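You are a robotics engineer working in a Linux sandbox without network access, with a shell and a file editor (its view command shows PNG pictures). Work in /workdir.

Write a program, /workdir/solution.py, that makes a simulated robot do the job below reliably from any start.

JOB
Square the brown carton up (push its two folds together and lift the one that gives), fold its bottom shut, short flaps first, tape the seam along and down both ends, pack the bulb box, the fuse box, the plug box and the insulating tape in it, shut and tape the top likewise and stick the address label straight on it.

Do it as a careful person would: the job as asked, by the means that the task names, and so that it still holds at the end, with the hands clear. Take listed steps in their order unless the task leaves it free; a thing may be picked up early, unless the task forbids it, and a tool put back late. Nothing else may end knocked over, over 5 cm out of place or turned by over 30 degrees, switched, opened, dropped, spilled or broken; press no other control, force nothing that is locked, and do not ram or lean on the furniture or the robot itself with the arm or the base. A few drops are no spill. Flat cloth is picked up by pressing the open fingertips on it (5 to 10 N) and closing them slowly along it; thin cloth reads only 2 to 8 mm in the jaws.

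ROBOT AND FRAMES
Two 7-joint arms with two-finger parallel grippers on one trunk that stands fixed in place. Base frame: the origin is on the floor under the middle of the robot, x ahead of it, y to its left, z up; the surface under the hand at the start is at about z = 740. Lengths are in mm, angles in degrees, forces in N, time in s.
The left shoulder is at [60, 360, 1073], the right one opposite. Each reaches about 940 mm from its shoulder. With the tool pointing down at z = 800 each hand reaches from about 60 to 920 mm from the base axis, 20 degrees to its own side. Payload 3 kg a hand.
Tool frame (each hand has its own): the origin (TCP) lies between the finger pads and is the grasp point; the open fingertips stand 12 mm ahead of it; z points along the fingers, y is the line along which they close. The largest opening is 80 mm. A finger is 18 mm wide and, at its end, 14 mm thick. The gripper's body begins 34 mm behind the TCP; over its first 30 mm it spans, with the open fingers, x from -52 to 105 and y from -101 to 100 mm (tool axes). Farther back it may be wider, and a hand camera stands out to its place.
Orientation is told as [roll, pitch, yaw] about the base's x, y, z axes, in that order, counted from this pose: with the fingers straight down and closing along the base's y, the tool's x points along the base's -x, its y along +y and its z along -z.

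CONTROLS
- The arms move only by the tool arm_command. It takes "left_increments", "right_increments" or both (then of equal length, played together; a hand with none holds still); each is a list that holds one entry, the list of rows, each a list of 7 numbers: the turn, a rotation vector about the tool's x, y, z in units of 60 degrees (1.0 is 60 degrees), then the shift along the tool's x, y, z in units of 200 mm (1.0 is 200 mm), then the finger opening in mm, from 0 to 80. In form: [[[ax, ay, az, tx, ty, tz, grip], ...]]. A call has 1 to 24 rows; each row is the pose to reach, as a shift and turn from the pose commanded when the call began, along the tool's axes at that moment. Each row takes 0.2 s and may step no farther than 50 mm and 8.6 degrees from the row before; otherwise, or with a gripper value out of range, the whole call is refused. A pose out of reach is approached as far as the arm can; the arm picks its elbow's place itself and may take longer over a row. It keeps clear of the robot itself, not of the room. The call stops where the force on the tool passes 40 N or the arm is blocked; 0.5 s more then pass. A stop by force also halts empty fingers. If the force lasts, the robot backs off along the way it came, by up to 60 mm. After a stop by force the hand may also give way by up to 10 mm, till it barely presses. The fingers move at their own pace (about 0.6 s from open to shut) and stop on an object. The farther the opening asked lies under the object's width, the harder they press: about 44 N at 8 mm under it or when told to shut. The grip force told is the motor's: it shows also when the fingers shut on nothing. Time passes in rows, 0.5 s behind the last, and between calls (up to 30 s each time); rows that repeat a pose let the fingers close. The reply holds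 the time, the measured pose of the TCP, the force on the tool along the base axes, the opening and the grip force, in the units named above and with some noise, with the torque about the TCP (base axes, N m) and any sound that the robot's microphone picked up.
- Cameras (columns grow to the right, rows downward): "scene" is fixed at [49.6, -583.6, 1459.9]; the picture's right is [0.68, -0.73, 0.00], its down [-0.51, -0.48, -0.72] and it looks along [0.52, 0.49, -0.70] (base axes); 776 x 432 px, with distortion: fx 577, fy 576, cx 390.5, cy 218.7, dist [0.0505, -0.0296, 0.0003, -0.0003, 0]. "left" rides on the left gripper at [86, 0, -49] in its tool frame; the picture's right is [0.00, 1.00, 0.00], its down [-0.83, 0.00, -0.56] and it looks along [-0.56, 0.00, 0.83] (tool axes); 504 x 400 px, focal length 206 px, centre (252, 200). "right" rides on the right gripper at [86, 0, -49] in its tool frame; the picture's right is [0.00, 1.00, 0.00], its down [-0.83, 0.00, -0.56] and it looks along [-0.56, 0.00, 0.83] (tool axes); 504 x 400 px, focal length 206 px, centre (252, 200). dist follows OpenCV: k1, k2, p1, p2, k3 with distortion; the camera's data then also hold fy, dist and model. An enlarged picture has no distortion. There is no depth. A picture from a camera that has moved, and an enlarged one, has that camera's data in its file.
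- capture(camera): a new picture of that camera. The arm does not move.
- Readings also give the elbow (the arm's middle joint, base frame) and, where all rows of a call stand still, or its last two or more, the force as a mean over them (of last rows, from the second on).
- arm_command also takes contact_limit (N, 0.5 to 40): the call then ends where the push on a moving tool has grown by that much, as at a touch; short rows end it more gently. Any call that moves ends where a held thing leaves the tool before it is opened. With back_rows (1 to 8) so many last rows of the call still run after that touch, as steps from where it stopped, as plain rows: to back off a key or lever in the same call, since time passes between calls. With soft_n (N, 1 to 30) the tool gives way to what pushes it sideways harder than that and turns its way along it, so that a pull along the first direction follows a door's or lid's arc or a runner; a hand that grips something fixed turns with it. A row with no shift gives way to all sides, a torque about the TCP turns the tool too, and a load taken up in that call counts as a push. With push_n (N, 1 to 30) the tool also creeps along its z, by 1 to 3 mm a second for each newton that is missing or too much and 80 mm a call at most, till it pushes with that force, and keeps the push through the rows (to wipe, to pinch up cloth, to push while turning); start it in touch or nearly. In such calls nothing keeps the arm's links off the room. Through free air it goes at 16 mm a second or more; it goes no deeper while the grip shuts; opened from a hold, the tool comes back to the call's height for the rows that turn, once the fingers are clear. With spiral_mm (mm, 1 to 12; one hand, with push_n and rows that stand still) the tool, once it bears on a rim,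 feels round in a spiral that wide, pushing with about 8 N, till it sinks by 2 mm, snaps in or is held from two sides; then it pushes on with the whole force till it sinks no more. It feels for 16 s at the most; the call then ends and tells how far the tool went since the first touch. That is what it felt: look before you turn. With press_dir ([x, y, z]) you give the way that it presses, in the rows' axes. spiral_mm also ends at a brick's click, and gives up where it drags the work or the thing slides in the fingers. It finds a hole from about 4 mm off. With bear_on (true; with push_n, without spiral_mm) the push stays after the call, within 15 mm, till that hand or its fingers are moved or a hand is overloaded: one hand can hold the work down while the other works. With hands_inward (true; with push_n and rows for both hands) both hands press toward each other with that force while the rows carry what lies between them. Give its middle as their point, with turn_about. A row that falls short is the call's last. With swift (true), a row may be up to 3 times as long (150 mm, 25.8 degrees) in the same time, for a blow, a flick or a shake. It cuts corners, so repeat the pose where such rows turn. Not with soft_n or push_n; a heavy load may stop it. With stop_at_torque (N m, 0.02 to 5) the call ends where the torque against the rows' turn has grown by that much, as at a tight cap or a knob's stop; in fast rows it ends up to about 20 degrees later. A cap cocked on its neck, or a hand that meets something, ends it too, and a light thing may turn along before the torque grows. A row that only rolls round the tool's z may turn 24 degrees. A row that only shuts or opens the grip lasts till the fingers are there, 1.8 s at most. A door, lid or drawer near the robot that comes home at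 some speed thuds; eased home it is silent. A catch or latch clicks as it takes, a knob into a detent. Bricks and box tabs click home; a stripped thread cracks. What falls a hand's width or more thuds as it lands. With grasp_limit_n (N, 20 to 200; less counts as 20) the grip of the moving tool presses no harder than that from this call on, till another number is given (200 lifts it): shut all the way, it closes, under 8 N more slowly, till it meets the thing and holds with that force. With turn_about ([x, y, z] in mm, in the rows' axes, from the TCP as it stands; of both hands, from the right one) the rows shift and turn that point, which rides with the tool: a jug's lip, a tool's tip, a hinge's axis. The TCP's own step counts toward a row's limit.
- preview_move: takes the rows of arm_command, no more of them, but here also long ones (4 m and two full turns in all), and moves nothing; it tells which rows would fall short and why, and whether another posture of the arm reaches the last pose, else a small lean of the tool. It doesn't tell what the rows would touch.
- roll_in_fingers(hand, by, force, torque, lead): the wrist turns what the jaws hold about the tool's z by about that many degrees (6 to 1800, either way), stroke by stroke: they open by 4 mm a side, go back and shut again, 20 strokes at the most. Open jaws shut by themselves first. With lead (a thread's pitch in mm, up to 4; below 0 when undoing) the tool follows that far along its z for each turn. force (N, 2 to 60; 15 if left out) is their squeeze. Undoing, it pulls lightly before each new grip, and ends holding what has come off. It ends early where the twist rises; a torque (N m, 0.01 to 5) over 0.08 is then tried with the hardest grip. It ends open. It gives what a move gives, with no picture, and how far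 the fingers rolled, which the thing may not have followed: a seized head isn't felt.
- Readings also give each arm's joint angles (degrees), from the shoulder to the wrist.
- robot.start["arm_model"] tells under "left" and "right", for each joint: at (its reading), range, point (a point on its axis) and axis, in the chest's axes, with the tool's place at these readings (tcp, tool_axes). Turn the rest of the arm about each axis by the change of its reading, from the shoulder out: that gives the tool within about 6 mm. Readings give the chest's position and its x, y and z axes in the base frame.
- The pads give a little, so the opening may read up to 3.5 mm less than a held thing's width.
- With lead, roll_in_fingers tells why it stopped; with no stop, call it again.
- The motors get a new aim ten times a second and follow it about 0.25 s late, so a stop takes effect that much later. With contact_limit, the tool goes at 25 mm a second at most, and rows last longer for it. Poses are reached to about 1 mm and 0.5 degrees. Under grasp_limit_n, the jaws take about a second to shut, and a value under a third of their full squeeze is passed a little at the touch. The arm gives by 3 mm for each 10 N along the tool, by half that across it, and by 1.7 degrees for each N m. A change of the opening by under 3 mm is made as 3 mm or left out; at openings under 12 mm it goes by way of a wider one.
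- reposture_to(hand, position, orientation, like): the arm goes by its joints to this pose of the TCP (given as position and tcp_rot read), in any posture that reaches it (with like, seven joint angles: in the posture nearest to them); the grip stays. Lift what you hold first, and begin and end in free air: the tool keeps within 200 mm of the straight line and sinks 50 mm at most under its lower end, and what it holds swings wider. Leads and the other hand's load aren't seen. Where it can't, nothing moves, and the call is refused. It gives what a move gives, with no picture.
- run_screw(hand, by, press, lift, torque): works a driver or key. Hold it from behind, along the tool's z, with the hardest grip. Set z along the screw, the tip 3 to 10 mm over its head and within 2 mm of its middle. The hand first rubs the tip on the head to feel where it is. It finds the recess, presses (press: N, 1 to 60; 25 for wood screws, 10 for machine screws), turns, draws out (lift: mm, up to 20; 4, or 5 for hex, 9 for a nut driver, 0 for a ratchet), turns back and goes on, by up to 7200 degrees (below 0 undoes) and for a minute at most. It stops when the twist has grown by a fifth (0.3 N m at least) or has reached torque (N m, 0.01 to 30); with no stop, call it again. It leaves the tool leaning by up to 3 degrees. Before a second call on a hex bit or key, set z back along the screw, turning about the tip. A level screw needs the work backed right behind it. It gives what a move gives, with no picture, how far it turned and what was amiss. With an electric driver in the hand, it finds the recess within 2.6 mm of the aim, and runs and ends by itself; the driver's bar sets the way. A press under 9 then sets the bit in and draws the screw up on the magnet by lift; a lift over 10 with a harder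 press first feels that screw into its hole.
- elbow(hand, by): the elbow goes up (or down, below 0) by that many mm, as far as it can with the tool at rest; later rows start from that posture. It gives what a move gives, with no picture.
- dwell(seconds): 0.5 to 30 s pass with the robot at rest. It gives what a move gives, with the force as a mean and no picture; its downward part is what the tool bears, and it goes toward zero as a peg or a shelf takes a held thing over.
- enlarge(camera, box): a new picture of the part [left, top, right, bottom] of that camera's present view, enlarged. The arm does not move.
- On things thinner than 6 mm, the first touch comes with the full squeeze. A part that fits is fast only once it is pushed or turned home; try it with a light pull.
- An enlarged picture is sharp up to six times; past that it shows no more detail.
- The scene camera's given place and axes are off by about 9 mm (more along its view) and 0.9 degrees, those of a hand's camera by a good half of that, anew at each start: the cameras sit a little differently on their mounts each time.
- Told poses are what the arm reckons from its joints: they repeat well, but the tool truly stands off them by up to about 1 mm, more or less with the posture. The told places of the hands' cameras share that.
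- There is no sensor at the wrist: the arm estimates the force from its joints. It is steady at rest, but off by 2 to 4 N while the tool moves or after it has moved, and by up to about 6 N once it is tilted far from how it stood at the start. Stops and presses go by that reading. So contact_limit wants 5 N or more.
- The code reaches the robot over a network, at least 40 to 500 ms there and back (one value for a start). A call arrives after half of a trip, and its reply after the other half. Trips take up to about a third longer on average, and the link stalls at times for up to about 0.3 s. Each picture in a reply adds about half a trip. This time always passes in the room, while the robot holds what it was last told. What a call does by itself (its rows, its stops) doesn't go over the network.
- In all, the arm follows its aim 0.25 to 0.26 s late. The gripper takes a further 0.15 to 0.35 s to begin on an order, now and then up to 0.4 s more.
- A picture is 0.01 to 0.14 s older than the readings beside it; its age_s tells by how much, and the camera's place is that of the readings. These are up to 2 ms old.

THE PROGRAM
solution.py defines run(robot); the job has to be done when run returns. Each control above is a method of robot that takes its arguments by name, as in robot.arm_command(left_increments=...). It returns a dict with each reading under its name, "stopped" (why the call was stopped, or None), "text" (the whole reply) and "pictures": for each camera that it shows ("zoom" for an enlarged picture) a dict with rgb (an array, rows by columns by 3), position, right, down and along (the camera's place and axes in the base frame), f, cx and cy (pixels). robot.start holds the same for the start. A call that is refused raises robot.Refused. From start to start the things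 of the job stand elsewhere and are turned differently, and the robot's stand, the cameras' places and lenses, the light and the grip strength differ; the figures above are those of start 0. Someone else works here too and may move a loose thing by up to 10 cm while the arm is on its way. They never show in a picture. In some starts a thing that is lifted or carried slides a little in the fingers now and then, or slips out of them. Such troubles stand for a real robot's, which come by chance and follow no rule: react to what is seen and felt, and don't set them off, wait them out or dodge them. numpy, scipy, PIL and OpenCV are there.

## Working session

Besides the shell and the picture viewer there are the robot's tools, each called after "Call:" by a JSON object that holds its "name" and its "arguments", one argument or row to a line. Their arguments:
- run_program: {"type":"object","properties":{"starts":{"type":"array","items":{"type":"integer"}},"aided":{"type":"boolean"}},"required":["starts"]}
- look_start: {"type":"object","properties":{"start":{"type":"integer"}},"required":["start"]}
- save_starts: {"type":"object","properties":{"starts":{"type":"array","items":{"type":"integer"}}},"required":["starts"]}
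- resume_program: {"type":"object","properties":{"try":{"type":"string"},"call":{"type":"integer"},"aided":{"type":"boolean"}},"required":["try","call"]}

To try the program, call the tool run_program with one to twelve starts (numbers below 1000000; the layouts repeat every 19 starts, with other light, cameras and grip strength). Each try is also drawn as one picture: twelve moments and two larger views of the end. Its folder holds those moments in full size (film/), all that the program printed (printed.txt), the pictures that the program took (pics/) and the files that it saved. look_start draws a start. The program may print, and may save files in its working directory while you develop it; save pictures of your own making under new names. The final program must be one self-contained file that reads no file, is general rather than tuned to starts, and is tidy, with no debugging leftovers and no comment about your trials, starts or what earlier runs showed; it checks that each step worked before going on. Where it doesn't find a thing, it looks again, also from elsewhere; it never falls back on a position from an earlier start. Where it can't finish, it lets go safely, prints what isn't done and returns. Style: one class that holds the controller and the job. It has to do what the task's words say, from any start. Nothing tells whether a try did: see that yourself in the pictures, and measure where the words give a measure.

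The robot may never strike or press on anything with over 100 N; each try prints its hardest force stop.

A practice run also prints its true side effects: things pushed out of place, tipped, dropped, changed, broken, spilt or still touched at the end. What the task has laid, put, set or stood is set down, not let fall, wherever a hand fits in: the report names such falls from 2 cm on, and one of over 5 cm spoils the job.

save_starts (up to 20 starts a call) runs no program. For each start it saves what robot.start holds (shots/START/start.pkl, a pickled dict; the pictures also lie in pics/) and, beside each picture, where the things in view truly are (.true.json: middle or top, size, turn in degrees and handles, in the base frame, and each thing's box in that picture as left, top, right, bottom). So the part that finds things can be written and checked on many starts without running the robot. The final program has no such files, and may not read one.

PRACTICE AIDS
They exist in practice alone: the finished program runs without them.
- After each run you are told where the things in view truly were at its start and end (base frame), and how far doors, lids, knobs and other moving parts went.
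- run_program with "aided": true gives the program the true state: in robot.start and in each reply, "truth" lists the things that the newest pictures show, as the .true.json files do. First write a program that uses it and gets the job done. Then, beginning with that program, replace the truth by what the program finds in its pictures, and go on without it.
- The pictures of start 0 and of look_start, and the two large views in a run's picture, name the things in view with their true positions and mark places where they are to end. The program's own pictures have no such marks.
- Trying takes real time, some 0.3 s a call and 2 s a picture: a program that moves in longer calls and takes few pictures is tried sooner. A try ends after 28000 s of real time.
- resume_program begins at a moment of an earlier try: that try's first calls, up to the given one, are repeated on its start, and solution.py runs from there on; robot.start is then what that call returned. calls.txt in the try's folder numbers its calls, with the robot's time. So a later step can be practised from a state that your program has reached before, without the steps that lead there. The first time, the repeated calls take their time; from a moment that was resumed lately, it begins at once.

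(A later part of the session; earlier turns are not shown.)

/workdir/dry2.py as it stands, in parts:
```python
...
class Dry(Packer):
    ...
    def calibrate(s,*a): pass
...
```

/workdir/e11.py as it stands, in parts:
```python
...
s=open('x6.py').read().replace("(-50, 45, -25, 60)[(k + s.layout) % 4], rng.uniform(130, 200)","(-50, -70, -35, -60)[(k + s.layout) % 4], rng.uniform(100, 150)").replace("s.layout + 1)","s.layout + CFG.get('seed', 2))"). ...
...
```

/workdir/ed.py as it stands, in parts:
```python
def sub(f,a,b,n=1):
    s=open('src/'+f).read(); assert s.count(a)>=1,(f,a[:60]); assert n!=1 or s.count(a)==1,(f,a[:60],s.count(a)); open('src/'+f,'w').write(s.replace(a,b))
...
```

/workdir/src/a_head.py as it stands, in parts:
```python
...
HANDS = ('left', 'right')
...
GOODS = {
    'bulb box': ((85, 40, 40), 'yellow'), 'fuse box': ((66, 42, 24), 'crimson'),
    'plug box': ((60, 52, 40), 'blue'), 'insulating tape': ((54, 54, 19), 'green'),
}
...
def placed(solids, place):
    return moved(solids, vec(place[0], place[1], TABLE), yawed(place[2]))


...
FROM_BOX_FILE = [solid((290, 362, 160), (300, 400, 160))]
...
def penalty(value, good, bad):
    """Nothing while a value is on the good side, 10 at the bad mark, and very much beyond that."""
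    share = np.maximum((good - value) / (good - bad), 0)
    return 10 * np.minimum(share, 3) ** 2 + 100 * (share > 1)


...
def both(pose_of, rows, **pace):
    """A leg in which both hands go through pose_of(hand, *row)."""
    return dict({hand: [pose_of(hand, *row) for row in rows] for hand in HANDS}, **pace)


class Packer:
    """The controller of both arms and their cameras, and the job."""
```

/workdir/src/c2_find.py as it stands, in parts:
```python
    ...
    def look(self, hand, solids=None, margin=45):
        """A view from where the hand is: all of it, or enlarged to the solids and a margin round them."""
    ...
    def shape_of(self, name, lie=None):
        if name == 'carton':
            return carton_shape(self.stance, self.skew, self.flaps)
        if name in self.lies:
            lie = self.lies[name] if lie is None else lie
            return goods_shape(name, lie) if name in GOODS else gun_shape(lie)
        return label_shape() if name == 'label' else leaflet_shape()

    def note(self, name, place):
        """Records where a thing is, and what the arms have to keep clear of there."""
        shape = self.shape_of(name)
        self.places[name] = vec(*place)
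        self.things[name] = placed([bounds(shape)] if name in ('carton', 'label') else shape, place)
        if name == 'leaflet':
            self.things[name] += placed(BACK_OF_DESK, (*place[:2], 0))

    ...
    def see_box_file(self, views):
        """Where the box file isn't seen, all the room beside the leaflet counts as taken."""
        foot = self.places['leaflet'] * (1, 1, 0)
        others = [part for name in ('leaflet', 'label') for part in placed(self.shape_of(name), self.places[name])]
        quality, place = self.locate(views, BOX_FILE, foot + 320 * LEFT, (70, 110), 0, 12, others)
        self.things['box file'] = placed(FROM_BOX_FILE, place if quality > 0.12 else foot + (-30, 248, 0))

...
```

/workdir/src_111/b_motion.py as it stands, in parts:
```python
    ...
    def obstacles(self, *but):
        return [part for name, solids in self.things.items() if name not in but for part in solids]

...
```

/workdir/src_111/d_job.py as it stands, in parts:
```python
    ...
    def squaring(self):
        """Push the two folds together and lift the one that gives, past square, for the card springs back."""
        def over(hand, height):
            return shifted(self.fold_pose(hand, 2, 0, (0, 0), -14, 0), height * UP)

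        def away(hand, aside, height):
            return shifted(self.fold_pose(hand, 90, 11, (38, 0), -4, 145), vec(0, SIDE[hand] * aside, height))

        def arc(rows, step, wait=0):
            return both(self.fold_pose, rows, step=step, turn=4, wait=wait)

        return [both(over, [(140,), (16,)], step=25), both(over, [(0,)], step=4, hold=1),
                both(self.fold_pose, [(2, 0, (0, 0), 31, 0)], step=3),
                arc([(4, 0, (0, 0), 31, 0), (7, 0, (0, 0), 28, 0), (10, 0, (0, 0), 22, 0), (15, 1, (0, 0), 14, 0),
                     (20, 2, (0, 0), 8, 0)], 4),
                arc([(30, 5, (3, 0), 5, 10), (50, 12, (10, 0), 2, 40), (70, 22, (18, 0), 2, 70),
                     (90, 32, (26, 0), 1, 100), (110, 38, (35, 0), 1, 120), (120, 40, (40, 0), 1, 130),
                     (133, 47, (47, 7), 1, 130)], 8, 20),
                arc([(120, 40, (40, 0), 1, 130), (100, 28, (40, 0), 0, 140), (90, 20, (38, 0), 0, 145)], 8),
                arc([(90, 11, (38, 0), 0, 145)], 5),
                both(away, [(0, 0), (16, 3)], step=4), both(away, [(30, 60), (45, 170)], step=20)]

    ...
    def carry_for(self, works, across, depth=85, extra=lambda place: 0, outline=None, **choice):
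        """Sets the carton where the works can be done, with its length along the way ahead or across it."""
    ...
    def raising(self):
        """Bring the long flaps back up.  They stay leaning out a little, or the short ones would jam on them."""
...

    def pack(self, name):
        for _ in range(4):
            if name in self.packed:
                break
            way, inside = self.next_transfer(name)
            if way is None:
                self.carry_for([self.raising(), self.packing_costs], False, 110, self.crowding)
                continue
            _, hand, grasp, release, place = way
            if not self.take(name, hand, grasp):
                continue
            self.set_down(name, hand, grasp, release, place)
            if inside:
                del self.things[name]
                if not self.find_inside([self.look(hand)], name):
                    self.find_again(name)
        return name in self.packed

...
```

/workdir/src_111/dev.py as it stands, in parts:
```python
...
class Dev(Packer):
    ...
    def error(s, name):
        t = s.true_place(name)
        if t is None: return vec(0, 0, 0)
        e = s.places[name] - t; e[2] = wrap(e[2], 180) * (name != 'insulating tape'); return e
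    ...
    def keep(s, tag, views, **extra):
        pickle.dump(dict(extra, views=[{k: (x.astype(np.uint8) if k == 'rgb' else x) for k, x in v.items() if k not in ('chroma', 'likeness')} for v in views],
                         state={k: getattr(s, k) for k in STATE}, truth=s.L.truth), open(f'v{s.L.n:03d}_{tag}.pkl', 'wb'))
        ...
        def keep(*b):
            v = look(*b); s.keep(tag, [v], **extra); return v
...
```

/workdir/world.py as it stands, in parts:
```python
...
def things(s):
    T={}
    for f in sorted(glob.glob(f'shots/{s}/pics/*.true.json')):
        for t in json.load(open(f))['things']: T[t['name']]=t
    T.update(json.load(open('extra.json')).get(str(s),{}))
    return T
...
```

```bash
cd /workdir; cat src/c_vision.py; cat src/dev.py | sed -n 1,152p
```

```text
    # ------------------------------------------------------------------ seeing

    @staticmethod
    def view_from(hand, picture, opening):
        """A picture with what the search needs: smoothed pixels, chroma and the hand's own fingers."""
        rgb = cv2.GaussianBlur(picture['rgb'].astype(np.float32), (0, 0), 0.8)
        logs = np.log(cv2.GaussianBlur(rgb, (0, 0), 0.8) + 4)
        eye = vec(*picture['position'])
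        axes = np.column_stack([picture['right'], picture['down'], picture['along']])
        tool = axes @ CAMERA_AXES.T
        fingers = [solid((0, k * (opening / 2 + 14), -14), (13, 18, 29)) for k in (-1, 1)]
        fingers.append(solid((0, 0, -60), (26, 110, 30)))
        return {'hand': hand, 'rgb': rgb, 'chroma': logs[..., [0, 2]] - logs[..., [1]], 'likeness': {},
                'position': eye, 'axes': axes, 'f': picture['f'], 'centre': vec(picture['cx'], picture['cy']) - 0.5,
                'fingers': moved(fingers, eye - tool @ CAMERA_AT, tool)}

    def camera(self, view, mounts=None):
        """The camera's place and axes, corrected for how it sits on its mount."""
        mount = (mounts or self.mounts)[view['hand']]
        return (view['position'] + view['axes'] @ mount[:3],
                view['axes'] @ Rotation.from_rotvec(np.radians(mount[3:])).as_matrix())

    def project(self, view, points, mounts=None):
        eye, axes = self.camera(view, mounts)
        local = (points - eye) @ axes
        depth = local[..., 2:]
        return view['centre'] + view['f'] * local[..., :2] / np.where(depth > 20, depth, 1e-3)

    @staticmethod
    def sample(image, pixels, outside=0.0):
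        flat = np.clip(pixels, -1e4, 1e4).reshape(-1, pixels.shape[-2], 2).astype(np.float32)
        parts = [cv2.remap(image, flat[i:i + 30000], None, cv2.INTER_LINEAR, borderValue=(outside,) * 3)
                 for i in range(0, len(flat), 30000)]
        return np.concatenate(parts).reshape(pixels.shape[:-1] + image.shape[2:])

    def silhouette(self, view, corners):
        """Which pixels a convex thing with these corners covers."""
        hull = cv2.convexHull(np.clip(self.project(view, corners), -1e4, 1e4).astype(np.int32))
        return cv2.fillConvexPoly(np.zeros(view['rgb'].shape[:2], np.uint8), hull, 1) > 0

    def likeness(self, view, colour):
        """How much each pixel looks like the colour, from 0 to 1; nan where the fingers hide it."""
        if colour not in view['likeness']:
            red, blue, red_spread, blue_spread = COLOURS[colour]
            off = ((view['chroma'] - (red, blue)) / (red_spread, blue_spread)) ** 2
            like = np.exp(-0.25 * off.sum(-1) ** 2 / 2).astype(np.float32)
            if colour == 'white':
                level = view['rgb'].mean(-1)
                like *= np.clip(level / np.percentile(level, 97) * 3 - 1, 0, 1)
            for finger in view['fingers'][:2]:
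                like[self.silhouette(view, corners_of([finger]))] = np.nan
            view['likeness'][colour] = like
        return view['likeness'][colour]

    def colour_score(self, views, spots, places):
        """For each place, how well the spots (colour, weight, points of a shape) match the views."""
        places = np.asarray(places, float)
        score = np.zeros(len(places))
        for colour, weight, points in spots:
            world = laid_out(points, places)
            seen = np.concatenate([self.sample(self.likeness(view, colour), self.project(view, world), np.nan)
                                   for view in views], 1)
            score += weight * np.nansum(seen, 1) / (np.isfinite(seen).sum(1) + 0.15 * len(points))
        return score

    @staticmethod
    def spots_of(shape):
        """Points on a shape that show its colours and, for a plain shape, points around it that must not."""
        rng, spots = np.random.default_rng(0), []
        colours = sorted({s[3] for s in shape if s[3]})
        for colour in colours:
            parts = [s for s in shape if s[3] == colour]
            points = []
            for centre, axes, half, _, sides in parts:
                local = rng.uniform(-1, 1, (max(60 // len(parts), 10), 3))
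                if half.min() > 5 and axes[2, 2] > 0.5:
                    local[:, :2] *= 0.85 / np.linalg.norm(local[:, :2], np.inf if sides == 4 else 2, 1, True)
                    local[:, 2] = 1
                else:
                    local = np.sign(local) * np.abs(local) ** 0.4 * (0.93 if sides == 4 else 0.65)
                points.append(centre + local * half @ axes.T)
            points = np.vstack(points)
            lids = [s for s in shape if s[3] is None]
            if lids:
                points = points[ray_depths(1000 * UP, points, lids).min(1) > 1]
            spots.append((colour, 1 / len(colours), points))
        if len(shape) < 5:
            centre, axes, half, colour, sides = shape[0]
            ring = np.array([heading(turn) for turn in range(0, 360, 12)])
            ring /= np.linalg.norm(ring, np.inf if sides == 4 else 2, 1, True)
            order = [1, 2, 0] if half.argmin() == 0 else [0, 1, 2]
            spots.append((colour, -0.6, centre + ring * (half[order] + 14) @ axes[:, order].T))
        return spots

    def search(self, views, shape, middle, reach, turn, step, others=(), count=3):
        """The few best places of a shape by its colours, within reach and turn of a place."""
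        spots = self.spots_of(shape)
        radius = max(np.linalg.norm(points[:, :2], axis=1).max() for _, _, points in spots)
        steps = vec(step, step, min(np.degrees(step / radius), 30))

        def grid(centre, spans, pitch):
            lines = [c + p * np.arange(-(span // p), span // p + 1) for c, span, p in zip(centre, spans, pitch)]
            return np.array(list(itertools.product(*lines)))

        places = grid(middle, (*np.broadcast_to(reach, 2), turn), steps)
        places = places[gaps(np.column_stack([places[:, :2], np.full(len(places), TABLE + 25)]), others) > 8]
        few = [(colour, weight, points[::6]) for colour, weight, points in spots]
        rough = np.concatenate([self.colour_score(views, few, places[i:i + 20000])
                                for i in range(0, len(places), 20000)])
        places = places[rough.argsort()[-4000:]]
        scores = self.colour_score(views, spots, places)
        found = []
        for _ in range(count):
            best = places[scores.argmax()]
            near = grid(best, steps * (1, 1, turn > 0), steps / 3.01)
            fine = self.colour_score(views, spots, near)
            found.append((fine.max(), near[fine.argmax()]))
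            scores[(np.abs(places - best) < 2.5 * steps).all(1)] = -1
        return [(score, place) for score, place in found if score > 0.6 * max(s for s, _ in found)]

    def outline(self, view, solids, others, mounts=None):
        """Points on the visible outlines of the coloured solids: owner, own coordinates, image normal."""
        eye, camera_axes = self.camera(view, mounts)
        owners, spots, tangents = [], [], []
        for index, (centre, axes, half, colour, sides) in enumerate(solids):
            if colour is None:
                continue
            seen_from = (eye - centre) @ axes / half
            corners, normals = prism(sides)
            front = normals @ seen_from[:2] > 1
            edges = [((*corners[i], -1), (*corners[i], 1)) for i in range(sides) if front[i] != front[i - 1]]
            edges += [((*corners[i], z), (*corners[(i + 1) % sides], z))
                      for z in (-1, 1) for i in range(sides) if front[i] != (z * seen_from[2] > 1)]
            scale = view['f'] / max(np.linalg.norm(eye - centre), 100)
            for start, end in np.array(edges).reshape(-1, 2, 3):
                tangent = axes @ ((end - start) * half)
                length = np.linalg.norm(tangent)
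                number = min(int(length * scale / 6 + 0.7), 40) if length > 5 else 0
                for share in (np.arange(number) + 0.5) / max(number, 1):
                    owners.append(index)
                    spots.append(start + share * (end - start))
                    tangents.append(tangent)
        owners, spots = np.array(owners, int), np.array(spots).reshape(-1, 3)
        points = self.on_solids(solids, owners, spots)
        outward = np.cross(points - eye, np.array(tangents).reshape(-1, 3))
        inward = np.array([solids[i][0] for i in owners]).reshape(-1, 3) - points
        outward *= -np.sign((outward * inward).sum(1, keepdims=True)) / np.linalg.norm(outward, axis=1, keepdims=True)
        distance = np.linalg.norm(points - eye, axis=1, keepdims=True)
        beside = points + outward * np.maximum(distance * 2.5 / view['f'], 2.5)
        free = ray_depths(eye, beside, solids).min(1) > 1 + 8 / distance[:, 0]
        free &= ray_depths(eye, points, list(others) + view['fingers']).min(1) > 1
        free &= (ray_depths(eye, points, solids) > 1 - 2 / distance).all(1)
        pixels = self.project(view, points, mounts)
        free &= ((pixels > 4) & (pixels < vec(*view['rgb'].shape[1::-1]) - 5)).all(1)
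        normals = (outward @ camera_axes)[free, :2]
        return owners[free], spots[free], normals / np.linalg.norm(normals, axis=1, keepdims=True)

    @staticmethod
    def on_solids(solids, owners, spots):
        centres, axes, halves = stacked(solids)
        return centres[owners] + np.einsum('nij,nj->ni', axes[owners], spots * halves[owners])

    def edge_peaks(self, view, pixels, normals, colours, reach):
        """Offsets along the normals, and strengths, of the picture's edges near outline points."""
        offsets = np.arange(-reach - 2, reach + 3.0)
        line = pixels[:, None] + normals[:, None] * offsets[:, None]
        across = (normals @ ((0, 1), (-1, 0)))[:, None]
        profile = sum(self.sample(view['rgb'], line + k * across, np.nan) for k in (-2, 0, 2)) / 3
        slope = np.nan_to_num(np.linalg.norm(profile[:, 2:] - profile[:, :-2], axis=-1))
        before, here, after = slope[:, :-2], slope[:, 1:-1], slope[:, 2:]
        peak = (here > before) & (here >= after)
        where = offsets[2:-2] + 0.5 * (before - after) / np.where(peak, before - 2 * here + after, -1) * peak
        contrast = (here / (np.nan_to_num(profile[:, 2:-2].mean(-1)) + 25)) ** 2
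        inside = np.zeros(here.shape)
        for colour in set(colours):
            mine = colours == colour
            inside[mine] = self.sample(self.likeness(view, colour), line[mine, 2:-2] - 4 * normals[mine, None])
        return where, peak * contrast / (contrast + 0.012) * (0.3 + 0.7 * np.nan_to_num(inside))

    def fit(self, views, build, start, spread, others=(), reaches=(12, 6, 3)):
        """Adjusts the parameters of build(parameters) -> (solids, mounts) until its outlines lie on edges.
        Returns them, and for each solid how many outline points are visible and how many lie on an edge."""
        start, spread = np.array(start, float), np.array(spread, float)
        now = start.copy()
        for reach in reaches:
            solids, mounts = build(now)
            nudged = [build(now + 0.05 * step) for step in np.eye(len(now))]
            rows = []
            for view in views:
                owners, spots, normals = self.outline(view, solids, others, mounts)
                if len(owners):
                    pixels = self.project(view, self.on_solids(solids, owners, spots), mounts)
                    shifts = [self.project(view, self.on_solids(s, owners, spots), m) - pixels for s, m in nudged]
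                    colours = np.array([solids[i][3] for i in owners])
                    rows.append((owners, np.einsum('kni,ni->nk', np.array(shifts) / 0.05, normals),
                                 *self.edge_peaks(view, pixels, normals, colours, reach)))
            if not rows:
                return now, np.zeros(len(solids)), np.zeros(len(solids))
            owners, slopes, where, strength = (np.concatenate(part) for part in zip(*rows))
            change = np.zeros(len(now))
            for width in np.geomspace(reach / 2, reach / 4, 8):
                miss = where - (slopes @ change)[:, None]
                pull = strength * np.exp(-0.5 * (miss / width) ** 2)
                pull /= pull.sum(1, keepdims=True) + 0.15
                weight = 0.25 / width ** 2
                normal = weight * slopes.T @ (slopes * pull.sum(1, keepdims=True)) + np.diag(spread ** -2)
                change = np.linalg.solve(normal, weight * slopes.T @ (pull * where).sum(1)
                                         + (start - now) / spread ** 2)
            now += change
        on_edge = (np.minimum(strength / 0.25, 1) * (np.abs(where - (slopes @ change)[:, None]) < 1.5)).max(1)
        return now, np.bincount(owners, minlength=len(solids)), np.bincount(owners, on_edge, len(solids))

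    def locate(self, views, shape, middle, reach, turn, step, others=()):
        """How well the views show a rigid shape, and its place: None if they don't show it."""
        best = (0.0, None)
        for place in [middle] + [found for _, found in self.search(views, shape, middle, reach, turn, step, others, 5)]:
            place, seen, good = self.fit(views, lambda p: (placed(shape, p), None), place,
                                         (step, step, 15 if turn else 1e-3), others)
            colour = self.colour_score(views, self.spots_of(shape), [place])[0]
            support = good.sum() / (seen.sum() + 5)
            if support > 0.3 and colour > (0.2 if support < 0.6 else 0.05) and colour * support ** 2 > best[0]:
                best = (colour * support ** 2, place)
        return best



# ======================= development only =======================
import os, pickle, base64, time, traceback, re
np.set_printoptions(linewidth=250, suppress=True, precision=1)
class Logged:
    def __init__(s, robot):
        s._r = robot; s.start = robot.start; s.Refused = robot.Refused; s.f = open('log.txt', 'w'); s.n = CFG.get('call', 0); s.truth = {}
        s._t(robot.start)
    def _t(s, r):
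        t = r.get('truth')
        if t:
            for x in (t['things'] if isinstance(t, dict) else t): s.truth[x['name'].replace('brown carton ', '')] = dict(x, n=s.n)
    def note(s, *a): print('#', re.sub(r' +', ' ', ' '.join(map(str, a))).replace('[ ', '[').replace('. ', ' ').replace('.]', ']'), file=s.f, flush=True)
    def __getattr__(s, name):
        fn = getattr(s._r, name)
        def call(**kw):
            s.n += 1
            try: r = fn(**kw)
            except Exception as e:
                print(s.n, name, 'EXC', e, file=s.f, flush=True); raise
            s._t(r)
            hs = [h for h in HANDS if h + '_increments' in kw or kw.get('hand') == h] or (HANDS if name == 'dwell' else [])
            o = {k: v for k, v in kw.items() if 'incr' not in k and k not in ('position', 'orientation', 'like', 'hand', 'box')}
            line = f"{s.n} {name[:7]} t{r.get('time') or 0:.0f} {o or ''} {'STOP ' + r['stopped'] if r.get('stopped') else ''}"
            I = lambda v: [int(round(x)) for x in v]
            for h in hs: line += f" |{h[0]} {I(r[h+'_position'])} {I(r[h+'_tcp_rot'])} F{I(r[h+'_force'])} T{r[h+'_torque']} w{r[h+'_gripper_width']} g{r[h+'_grip_force']:.0f} q{I(r[h+'_joint angles'])}".replace(', ', ' ')
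            extra = [l for l in r['text'].split('\n') if l and not l.startswith(('time', 'left_', 'right_', 'chest', 'left joints', 'right joints', 'truth', 'stops so far'))]
            if extra and name not in ('capture', 'enlarge'): line += ' >>' + ' / '.join(extra)[:300]
            print(line, file=s.f, flush=True)
            return r
        return call
STATE = ('aim', 'loads', 'mounts', 'things', 'places', 'desk', 'stance', 'skew', 'flaps', 'lens', 'chains', 'layout', 'lies', 'packed')
class Dev(Packer):
    def __init__(s, robot):
        s.L = Logged(robot); s.log = s.L.note; s.saved = []
        if 'state' in CFG:
            st = pickle.loads(base64.b64decode(CFG['state'])); s.chain_of = lambda start, h: st['chains'][h]
            s.L.start = dict(CFG['start'], pictures=st['lens'])
            Packer.__init__(s, s.L); s.__dict__.update(st); s.packed = set(s.packed)
            if 'label' in s.things: s.note('label', s.places['label'])
        else:
            Packer.__init__(s, s.L); s.layout = None
    def true_place(s, name):
        t = s.L.truth.get({'tape gun': 'red tape gun', 'label': 'address label', 'leaflet': 'carton leaflet', 'carton': 'brown carton'}.get(name, name))
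        if not t: return None
        c, yaw = vec(*t['centre']), t['yaw']
        if name == 'tape gun': c = c - 55 * heading(yaw) - 18 * cos(t.get('tilt', 0)) * heading(yaw + 90)
        if name == 'label': yaw += 90
        if name == 'leaflet': yaw += 90; c = c - 96 * heading(yaw)
        if name == 'carton':
            b = s.L.truth.get('back wall')
            if not b or b['n'] != t['n']: return None
            c = (c + b['centre']) / 2
        return vec(c[0], c[1], yaw)
    def error(s, name):
        t = s.true_place(name)
        if t is None: return vec(0, 0, 0)
        e = s.places[name] - t; e[2] = wrap(e[2], 180) * (name != 'insulating tape'); return e
    def angles_now(s):
        T = {k: v for k, v in s.L.truth.items() if v['n'] >= s.L.n - 1 and 'now' in v}
        side = 'bottom' if s.stance == 'inverted' else 'top'
        g = lambda k: '%.0f' % T[k]['now'] if k in T else '-'
        c = s.L.truth.get('brown carton', {})
        return 'W' + '/'.join(g(k + ' wall') for k in ('left', 'back', 'right')) + ' F' + '/'.join(g(f'{k} {side} flap') for k in ('front', 'right', 'back', 'left')) + f" z{c.get('centre', [0] * 3)[2]} tilt{c.get('tilt')}"
    def peek(s, tag='', camera='right'):
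        s.L.capture(camera=camera); s.log('peek', tag, s.angles_now())
    def look(s, hand, *a, **k):
        v = Packer.look(s, hand, *a, **k); v['n'] = s.L.n; return v
    def keep(s, tag, views, **extra):
        pickle.dump(dict(extra, views=[{k: (x.astype(np.uint8) if k == 'rgb' else x) for k, x in v.items() if k not in ('chroma', 'likeness')} for v in views],
                         state={k: getattr(s, k) for k in STATE}, truth=s.L.truth), open(f'v{s.L.n:03d}_{tag}.pkl', 'wb'))
    def survey(s):
        Packer.survey(s)
        t = s.L.truth.get('red tape gun')
        if t: s.layout = min(GUNS, key=lambda k: np.abs(vec(*GUNS[k]) - t['centre'][:2]).sum())
        s.log('survey layout', s.layout, 'desk', s.desk, *[f'{n}{s.error(n)}' for n in s.places if np.abs(s.error(n)).max() > 2.5])
        return True
    def measure_carton(s, views, *a, **g):
        s.keep('carton', views, args=a, guess=g); r = Packer.measure_carton(s, views, *a, **g); s.q.append('%s%.2f' % (g['stance'][:2], r[0])); return r
    def see_carton(s, *o):
        s.q = []; before = (o[0] if o else {}).get('place', s.places['carton'])
        try: Packer.see_carton(s, *o)
        finally: s.log('carton', s.stance, s.places['carton'], 'moved', s.places['carton'] - before, 'err', s.error('carton'), 'skew %.1f' % s.skew, s.flaps.round(), *s.q, s.angles_now())
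    def locate(s, views, *a, **k):
        r = Packer.locate(s, views, *a, **k); s.quality = r[0]; s.best_q = max(r[0], getattr(s, 'best_q', 0) * (views is getattr(s, 'last_views', None))); s.last_views = views; return r
    def find_near(s, hand, name, *a, **k):
        b = s.places[name]; r = Packer.find_near(s, hand, name, *a, **k); s.log('near', name, r, s.places[name] - b, s.places[name], 'err', s.error(name), 'q%.2f' % s.quality)
        s.keep('near', s.last_views, name=name)
        return r
    def find_again(s, name):
        s.log('again', name)
        try: Packer.find_again(s, name)
        finally: s.keep('again', getattr(s, 'last_views', []), name=name); s.log('again', name, s.places[name], s.lies.get(name), 'tilt', s.L.truth.get('red tape gun' if name == 'tape gun' else name, {}).get('tilt'), 'q%.2f' % getattr(s, 'best_q', 0), 'err', s.error(name), 'packed' * (name in s.packed))
    def find_inside(s, views, name):
        s.keep('inside', views, name=name); r = Packer.find_inside(s, views, name); t = s.L.truth.get(name)
        s.log('inside', name, r, (vec(*t['centre']) - s.places['carton'] * (1, 1, 0)) @ yawed(s.places['carton'][2]) if t else '', t and t['n'] == s.L.n); return r
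    def slide_in_jaws(s, name, hand, place, height):
        r = s.keeping('held', Packer.slide_in_jaws, name, hand, place, height, name=name, place=place, height=height, pose=s.pose(hand)); t = s.L.truth.get(name)
        pass
        s.log('slide', name, r[:2], 'true', (vec(*t['centre']) - place * (1, 1, 0))[:2] if t and t['n'] == s.L.n else None); return r
    def keeping(s, tag, fn, *a, **extra):
        look = s.look
        def keep(*b):
            v = look(*b); s.keep(tag, [v], **extra); return v
        s.look = keep
        try: return fn(s, *a)
        finally: del s.look
    def see_gun(s):
        r = s.keeping('gun', Packer.see_gun, pose=s.pose('right'), seat=s.seat)
        t = s.L.truth.get('red tape gun'); p, a = s.pose('right'); tr = None
        if t and t['n'] == s.L.n:
            c, h = (vec(*t['centre']) - p) @ a, (vec(*t['handles'][0]) - p) @ a
            piv = np.degrees(np.arctan2(c[2] - h[2], h[0] - c[0])); o = c - about(LEFT, piv) @ vec(-55, 18, 0); tr = vec(o[0], o[2], piv)
        s.log('gun', r, s.seat, 'true', tr, 'g%.0f' % s.now['right_grip_force']); return r
    def tape_seen(s, end):
        r = s.keeping('tape', Packer.tape_seen, end, end=end); s.log('tape', end, r[0], r[1]); return r
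    def label_seen(s):
        r = s.keeping('label', Packer.label_seen); t = s.true_place('label'); f = s.frame_of(False)
        s.log('label', r, 'true', None if t is None else (t - f) @ yawed(f[2]), s.L.truth.get('address label', {}).get('centre')); return r
    def press_tail(s, *a):
        n = s.rips; r = Packer.press_tail(s, *a); s.log('tail pry', r, 'rips', s.rips - n, 'w', s.opening('right')); return r
    def feel(s, hand, *a):
        r = Packer.feel(s, hand, *a); s.log('felt', r, 'w', s.opening(hand)); return r
    def station(s, *a, **k):
        p = Packer.station(s, *a, **k); s.log('station', p); return p
    def right_gun(s): s.log('RIGHT', s.lies['tape gun']); Packer.right_gun(s)
    def retrace(s): s.log('RETRACE'); Packer.retrace(s)
    def let_go(s):
        s.log('LETGO', s.held and s.held[:2])
        try: Packer.let_go(s)
        except Exception as e: s.log('FAIL', repr(e)[:150], '/'.join(f'{f.name}:{f.lineno}' for f in traceback.extract_tb(e.__traceback__)[1:])); raise
    def steps(s):
        def wrapped(i, name, step):
            def go():
                if not os.path.exists(f'state{i}.pkl'):
                    pickle.dump((s.L.n, {k: v for k, v in s.__dict__.items() if k not in ('robot', 'L', 'log', 'now', 'saved', 'chain_of', 'last_views', 'trail') and not callable(v)}), open(f'state{i}.pkl', 'wb'))
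                s.log('PHASE', i, name)
                try: r = step()
                except Exception as e:
                    s.log('FAIL', repr(e)[:150], '/'.join(f'{f.name}:{f.lineno}' for f in traceback.extract_tb(e.__traceback__)[1:])); raise
                if not r: s.log('NOT OK')
                return r
            return name, go
        a, b = CFG.get('first', 0), CFG.get('last', 99)
        return [wrapped(i, *x) if i <= b else wrapped(i, x[0], lambda: True) for i, x in enumerate(Packer.steps(s)) if a <= i <= b + 1]
def run(robot):
    if 'many' in CFG:
        r = CFG['start'] = dict(robot.start, **robot.dwell(seconds=0.5))
        CFG.update(min(CFG['many'], key=lambda c: np.abs(np.r_[r['left_position'], r['right_position']] - c['key']).sum())); CFG['call'] += 1
    try: globals().get('Exp', Dev)(robot).run()
    except Exception as e: print('CRASH', repr(e)[:200], '/'.join(f'{f.name}:{f.lineno}' for f in traceback.extract_tb(e.__traceback__)[-3:]))
```

```bash
cd /workdir; grep -n "def penalty" -A6 src/a_head.py; grep -n "def both" -A6 src/a_head.py; grep -n "^GOODS" -A8 src/a_head.py; grep -n "^SLOTS" -A3 src/a_head.py; grep -n "^NO_GO" src/a_head.py; grep -n "see_carton\|self.things)" src/*.py | grep -v dev.py; cat ed.py; cat mk.py; sed -n 1,60p dry2.py
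```

```text
281:def penalty(value, good, bad):
282-    """Nothing while a value is on the good side, 10 at the bad mark, and very much beyond that."""
283-    share = np.maximum((good - value) / (good - bad), 0)
284-    return 10 * np.minimum(share, 3) ** 2 + 100 * (share > 1)
285-
286-
287-def rows_between(start, leg, step, turn):
334:def both(pose_of, rows, **pace):
335-    """A leg in which both hands go through pose_of(hand, *row)."""
336-    return dict({hand: [pose_of(hand, *row) for row in rows] for hand in HANDS}, **pace)
337-
338-
339-class Packer:
340-    """The controller of both arms and their cameras, and the job."""
42:GOODS = {
43-    'bulb box': ((85, 40, 40), 'yellow'), 'fuse box': ((66, 42, 24), 'crimson'),
44-    'plug box': ((60, 52, 40), 'blue'), 'insulating tape': ((54, 54, 19), 'green'),
45-}
46-# Where each goes in the carton: how far left of its middle, on what, and how long it may lie across.
47-SLOTS = {'bulb box': (-29, None, 85), 'fuse box': (-32, 'bulb box', 66),
48-         'plug box': (45, None, 54), 'insulating tape': (42, 'plug box', 54)}
49-LABEL_LEVEL, LABEL_ASIDE = TABLE + 75, 36.0
50-
47:SLOTS = {'bulb box': (-29, None, 85), 'fuse box': (-32, 'bulb box', 66),
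48-         'plug box': (45, None, 54), 'insulating tape': (42, 'plug box', 54)}
49-LABEL_LEVEL, LABEL_ASIDE = TABLE + 75, 36.0
50-
66:NO_GO = 100
src/c2_find.py:207:    def see_carton(self, *outcomes):
src/d_job.py:58:            self.see_carton({}, outcome)
src/d_job.py:60:            self.see_carton(outcome, {})
src/d_job.py:373:        self.see_carton()
src/d_job.py:524:            self.see_carton()
src/d_job.py:573:            self.perform(at_place(laying, place), list(self.things))
src/d_job.py:632:        self.stage(way, () if self.cost_of(way, ()) < NO_GO else list(self.things))
src/d_job.py:719:        self.see_carton({'flaps': SHUT})
src/d_job.py:722:            self.see_carton({'flaps': SPRUNG})
src/d_job.py:760:                                             but=list(self.things))[0])[2] for hand in HANDS}
src/d_job.py:1070:        self.see_carton()
src/d_job.py:1102:            self.see_carton()
def sub(f,a,b,n=1):
    s=open('src/'+f).read(); assert s.count(a)>=1,(f,a[:60]); assert n!=1 or s.count(a)==1,(f,a[:60],s.count(a)); open('src/'+f,'w').write(s.replace(a,b))
def between(f,a,b,new):
    s=open('src/'+f).read(); i=s.index(a); j=s.index(b,i) if b else len(s); open('src/'+f,'w').write(s[:i]+new+s[j:])
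"""mk.py [final] [last=N] [n=PHASES] [from=RUNDIR:PHASE,...] [exp=file]"""
import sys,json,pickle,base64,glob
A=dict(a.split('=') if '=' in a else (a,1) for a in sys.argv[1:])
src=''.join(open('src/'+f+'.py').read() for f in('a_head','b_motion','c_vision','c2_find','d_job'))
if 'final' not in A:
    C={}
    if 'last' in A: C['last']=int(A['last'])
    if 'from' in A:
        C['many']=[]
        for x in A['from'].split(','):
            r,p=x.split(':'); d=sorted(glob.glob(f'runs/{r}*'),key=len)[0]; n,st=pickle.load(open(f'{d}/state{p}.pkl','rb'))
            p=int(p)+(int(p)>5 and r<'078'); st['lies']['tape gun']={1:0,-1:180}.get(st['lies']['tape gun'],st['lies']['tape gun'])
            c=dict(first=int(p),call=n,state=base64.b64encode(pickle.dumps(st)).decode(),key=[float(v) for h in('left','right') for v in st['aim'][h][0]])
            if 'n' in A: c['last']=int(p)+int(A['n'])-1
            C['many'].append(c); print(d.split('/')[1],'call',n)
    X=json.load(open('truth19.json'))
    src+=f"\nCFG={C!r}\nGUNS={ {int(k):v['red tape gun']['centre'][:2] for k,v in X.items()}!r}\n"+open('src/dev.py').read()
    if 'exp' in A: src+=open(A['exp']).read()
compile(src,'solution.py','exec'); open('solution.py','w').write(src)
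"""kinematic dry run of the real program on true layouts: python3 dry2.py 'starts' [v]"""
import sys,time,json,pickle,traceback,os
os.environ['OMP_NUM_THREADS']=os.environ['OPENBLAS_NUM_THREADS']='1'
exec(''.join(open('src/'+f+'.py').read() for f in('a_head','b_motion','c_vision','c2_find','d_job')))
np.set_printoptions(linewidth=200,suppress=True,precision=0)
X=json.load(open('truth19.json')); VERB='v' in sys.argv
LEAF={3:(897,-205,-90),4:(897,-200,-88),10:(947,-255,-90),13:(985,-205,-88)}
def true_places(s):
    T=X[str(s)]; t=T['brown carton']; c=vec(*t['centre'])+75*heading(t['yaw']); o={'carton':vec(c[0],c[1],t['yaw'])}
    for n in GOODS: o[n]=vec(*T[n]['centre'][:2],T[n]['yaw'])
    t=T['red tape gun']; c=vec(*t['centre'])-55*heading(t['yaw'])-18*heading(t['yaw']+90); o['tape gun']=vec(c[0],c[1],t['yaw'])
    t=T['address label']; o['label']=vec(*t['centre'][:2],t['yaw']+90)
    x,y,a=LEAF[s] if s in LEAF else (*T['carton leaflet']['centre'][:2],T['carton leaflet']['yaw'])
    c=vec(x,y,0)-96*heading(a+90); o['leaflet']=vec(c[0],c[1],a+90)
    return o,T.get('box file',{'centre':[1013]})['centre'][0]-813+254
class Fake:
    class Refused(Exception): pass
    def __init__(s,st): s.start=st; s.r=dict(st,text='',stopped=None); s.n=0; s.t=0; s.bad=[]
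    def put(s,h,q,p,R):
        s.r=dict(s.r); s.r.update({h+'_joint angles':list(q),h+'_position':list(p),h+'_tcp_rot':list(roll_pitch_yaw(R@FINGERS_DOWN))})
    def arm_command(s,**k):
        s.n+=1; P=s.P
        for h in HANDS:
            if h+'_increments' not in k: continue
            rows=k[h+'_increments'][0]; p0,R0,_=P.aim[h]; q=vec(*s.r[h+'_joint angles'])[None]; lo,hi=P.chains[h]['range']; m=99; e=0; pp,RR=p0,R0
            for a in rows:
                a=vec(*a); p=p0+R0@a[3:6]*200; R=R0@Rotation.from_rotvec(np.radians(a[:3]*60)).as_matrix()
                assert np.linalg.norm(p-pp)<50 and angle_between(R,RR)<8.6; pp,RR=p,R
                for _ in range(3): q,off=P.toward(h,q,p[None],R[None])
                m=min(m,np.minimum(q-lo,hi-q).min()); e=max(e,off[0])
            s.put(h,q[0],p,R); s.r[h+'_gripper_width']=max(a[6],s.held.get(h,0)) 
            if m<2 or e>5: s.bad.append((s.n,h[0],round(m),round(e),'/'.join(f.name for f in traceback.extract_stack() if f.filename=='<string>' and f.name not in('move','play','perform','lower','work'))[-30:],p.round().tolist()))
        s.t+=len(rows)*.2+.8; return s.r
    held={}
    def reposture_to(s,hand,position,orientation,like):
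        s.n+=1; s.t+=1.6; s.put(hand,like,position,Rotation.from_euler('xyz',orientation,degrees=True).as_matrix()@FINGERS_DOWN); return s.r
    def dwell(s,seconds): s.n+=1; s.t+=seconds; return s.r
class Dry(Packer):
    def look(s,*a): return None
    def find_things(s,views):
        for n,p in s.true.items(): s.note(n,p)
        return []
    def calibrate(s,*a): pass
    def desk_edge(s,v): return s.edge
    def find_near(s,*a): return True
    def find_inside(s,v,n): s.packed.add(n); return True
    def measure_carton(s,v,r,t,**g): return 1,g
    def holds(s,h): return True
    def feel(s,h,p,f): s.play([{h:[p[5]]}]); return 5
    def fit(s,v,b,st,*a): return s.seat,np.ones(3)*99,np.ones(3)*99
    def sample(s,*a): raise StopIteration
    def project(s,*a): return None
    def tape_seen(s,e):
        try: Packer.tape_seen(s,e)
        except (TypeError,StopIteration): return True,3
    def locate(s,v,sh,f,*a): return (1,f+yawed(f[2])@vec(0,36,0)) if getattr(s,'laid',0) else (0,None)
    def lay_label(s): Packer.lay_label(s); s.laid=1
    def take_gun(s):
        s.robot.held={'right':22}; Packer.take_gun(s)
    def return_gun(s): Packer.return_gun(s); s.robot.held={}
```

```bash
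cd /workdir; cat > /tmp/e.py <<'EOF'
from ed import *
sub('c2_find.py', '''    def see_carton(self, *outcomes):
''', '''    def see_goods(self):
        """Notes those of the unpacked goods that the hands, from where they are, see in a new place."""
        names = [name for name in GOODS if name in self.things]
        views = [self.look(hand) for hand in HANDS if names]
        for name in names:
            others = self.obstacles('carton', name) + placed(self.shape_of('carton'), self.places['carton'])
            turn = 0 if name == 'insulating tape' else 90
            quality, place = self.locate(views, self.shape_of(name), self.places[name], 110, turn, 13, others)
            if quality > 0.3 and np.linalg.norm((place - self.places[name])[:2]) > 10:
                self.note(name, place)

    def see_carton(self, *outcomes):
''')
sub('d_job.py', '''            self.see_carton(outcome, {})

''', '''            self.see_carton(outcome, {})
        self.see_goods()

''')
sub('d_job.py', '''        return [both(over, [(140,), (16,)], step=25), both(over, [(0,)], step=4, hold=1),
''', '''        return [both(over, [(140,), (60,)], step=25), both(over, [(16,)], step=5, options={'contact_limit': 15}),
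                both(over, [(0,)], step=4, hold=1),
''')
sub('d_job.py', '''    def pack(self, name):
        for _ in range(4):
''', '''    def pack(self, name):
        def room_gained(places):
            distances = np.linalg.norm(np.vstack([self.places['carton'], places])[:, :2] - self.places[name][:2], axis=1)
            return penalty(distances[1:] - distances[0], 110, 25)

        for _ in range(4):
''')
sub('d_job.py', '''self.carry_for([self.raising(), self.packing_costs], False, 110, self.crowding)''',
 '''self.carry_for([room_gained, self.raising(), self.packing_costs], False, 110, self.crowding)''')
sub('dev.py', '''    def find_inside(s, views, name):
''', '''    def see_goods(s):
        before = dict(s.places); qs = []; loc = s.locate
        def locate(v, sh, m, *a):
            r = loc(v, sh, m, *a); qs.append('%.2f' % r[0] + ('' if r[1] is None else '/%.0f' % np.linalg.norm((r[1] - m)[:2]))); return r
        s.locate = locate
        try: Packer.see_goods(s)
        finally: del s.locate
        if qs:
            s.keep('goods', s.last_views, before=before)
            s.log('goods', *qs, *[f'MOVED {n} {s.places[n] - before[n]}' for n in GOODS if n in s.things and s.places[n] is not before[n]], *[f'ERR {n} {s.error(n)}' for n in GOODS if n in s.things and np.abs(s.error(n)[:2]).max() > 6])
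    def find_inside(s, views, name):
''')
EOF
python3 /tmp/e.py; sed -n 60,90p dry2.py; python3 mk.py last=13; awk 'length>120' src/[abcd]_*.py src/c2*.py; sed -n 366,412p src/d_job.py
```

```text
    def return_gun(s): Packer.return_gun(s); s.robot.held={}
    def press_tail(s,pose_of,hs): s.play([{'right':[pose_of(h,12) for h in hs]}]); return 12
    def move(s,**k):
        r=Packer.move(s,**k); s.rips+=k.get('step')==5; return r
    def station(s,*a,**k):
        p=Packer.station(s,*a,**k); s.out.append(f"{p}"); return p
    def next_transfer(s,n):
        w,i=Packer.next_transfer(s,n); s.out.append(f"{w[1][0]}{w[0]:.0f}"+('' if i else f'>{w[4]}') if w else 'NOWAY'); return w,i
    def take(s,n,h,g):
        s.robot.held={h:s.lies[n][1]}; r=Packer.take(s,n,h,g); return r
    def set_down(s,*a): Packer.set_down(s,*a); s.robot.held={}
    def dragging(s,a,b): s.out.append(f'drag{b-a}'); return Packer.dragging(s,a,b)
    def rate(s,legs,places,tries=16,from_here=False,but=('carton',)):
        r=Packer.rate(s,legs,places,tries,from_here,but)
        if from_here and r[0][0]>15: s.out.append(f"!{sys._getframe(2).f_code.co_name}/{sys._getframe(3).f_code.co_name}{r[0][0]:.0f}")
        return r
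def dry(s):
    F=Fake(pickle.load(open(f'shots/{s}/start.pkl','rb'))); P=F.P=Dry(F); P.true,P.edge=true_places(s); P.out=[]; t=time.time()
    first=int(os.environ.get('FIRST',0))
    if first: st,F.r=pickle.load(open(f'dry/{s}_{first}.pkl','rb')); P.__dict__.update(st); P.now=F.r
    for i,(name,step) in list(enumerate(P.steps()))[first:int(os.environ.get('LAST',99))+1]:
        pickle.dump(({k:v for k,v in P.__dict__.items() if k not in('robot','out','now')},{k:v for k,v in F.r.items() if k!='pictures'}),open(f'dry/{s}_{i}.pkl','wb'))
        t1=time.time(); P.out.append(f'|{i}')
        try: step() or P.out.append('NOTOK')
        except RuntimeError as e:
            P.out.append('FAIL '+str(e)+' @'+'/'.join(f.name for f in traceback.extract_tb(e.__traceback__)[1:])); break
        if VERB: P.out.append('(%.0fs)'%(time.time()-t1))
    print(s,' '.join(P.out).replace('. ',' ').replace('.]',']').replace('  ',' ').replace('  ',' '),f'calls {F.n} t{F.t:.0f} cpu{time.time()-t:.0f}',F.bad[:5],flush=True); return P
if __name__=='__main__':
    for s in eval(sys.argv[1]): dry(s)
            distances = np.linalg.norm(np.vstack([self.places['carton'], places])[:, :2] - self.places[name][:2], axis=1)
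            self.carry_for([legs], across)
        return at_place(legs, self.frame_of(across))

    def spread_flaps(self):
        """Makes room for the hand."""
        self.work(self.doable(self.spreading(), False), flaps=SPREAD)
        return self.flaps[::2].max() < -40

    def raise_flaps(self):
        self.see_carton()
        legs = self.raising() if self.flaps[::2].max() < 0 else self.spreading(22)
        self.work(self.doable(legs, False), flaps=(-6, 0, -6, 0))
        return self.flaps[::2].max() < 0 and self.flaps[::2].min() > -22

    def fold_short(self):
        if self.stance == 'upright' and self.flaps[::2].max() > 2:
            self.raise_flaps()
        self.work(self.doable(self.short_folding(self.stance), True), flaps=(self.flaps[0], 90, self.flaps[2], 90))
        return self.flaps[1::2].min() > 82

    def stroke_costs(self, places, tries=24):
        self.hold_gun(GUN_SEAT)
        costs = self.rate(self.whole_stroke(), places, tries)[0]
        self.loads['right'] = NO_LOAD
        return costs

    def access(self, place, flaps, legs, name):
        """What legs on another thing cost while the carton stands at a place."""
        here = self.things['carton']
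        self.things['carton'] = placed([bounds(carton_shape(self.stance, 0, flaps))], place)
        cost = self.cost_of(legs, [name])
        self.things['carton'] = here
        return cost

    def carry_to_tape(self, *works):
        def crowding(place):
            cost = self.access(place, SPRUNG, self.gun_taking(), 'tape gun')
            return cost + (min(self.label_access(place), 20) if self.stance == 'upright' else 0)

        later = self.tipping(ORIGIN, ORIGIN, 0)[:2] if self.stance == 'inverted' else self.laying_costs
        self.carry_for([self.stroke_costs, *works, later], False, 112, crowding, turns=(10, 20, 30, 40, 50))

    def fold_long(self):
        """Folds the long flaps at the place where the seam will be taped.  They spring half open again."""
        if self.flaps[::2].max() < 15:
            self.carry_to_tape(self.long_folding(self.stance))
        self.work(at_place(self.long_folding(self.stance), self.frame_of(False)), flaps=SPRUNG)
```

```bash
cd /workdir; cat > /tmp/e.py <<'EOF'
from ed import *
sub('d_job.py', '''            distances = np.linalg.norm(np.vstack([self.places['carton'], places])[:, :2] - self.places[name][:2], axis=1)
            return penalty(distances[1:] - distances[0], 110, 25)
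''', '''            apart = np.linalg.norm((np.vstack([self.places['carton'], places]) - self.places[name])[:, :2], axis=1)
            return penalty(apart[1:] - apart[0], 110, 25)
''')
s=open('dry2.py').read()
s=s.replace("    def calibrate(s,*a): pass\n","    def calibrate(s,*a): pass\n    def see_goods(s): pass\n    def see_box_file(s,v): s.things['box file']=placed(FROM_BOX_FILE,s.places['leaflet']*(1,1,0)+(-30,248,0))\n")
open('dry2.py','w').write(s)
EOF
python3 /tmp/e.py; python3 mk.py last=13; awk 'length>120' src/[abcd]_*.py src/c2*.py; cp -r src src_114
```

```text
(no output)
```

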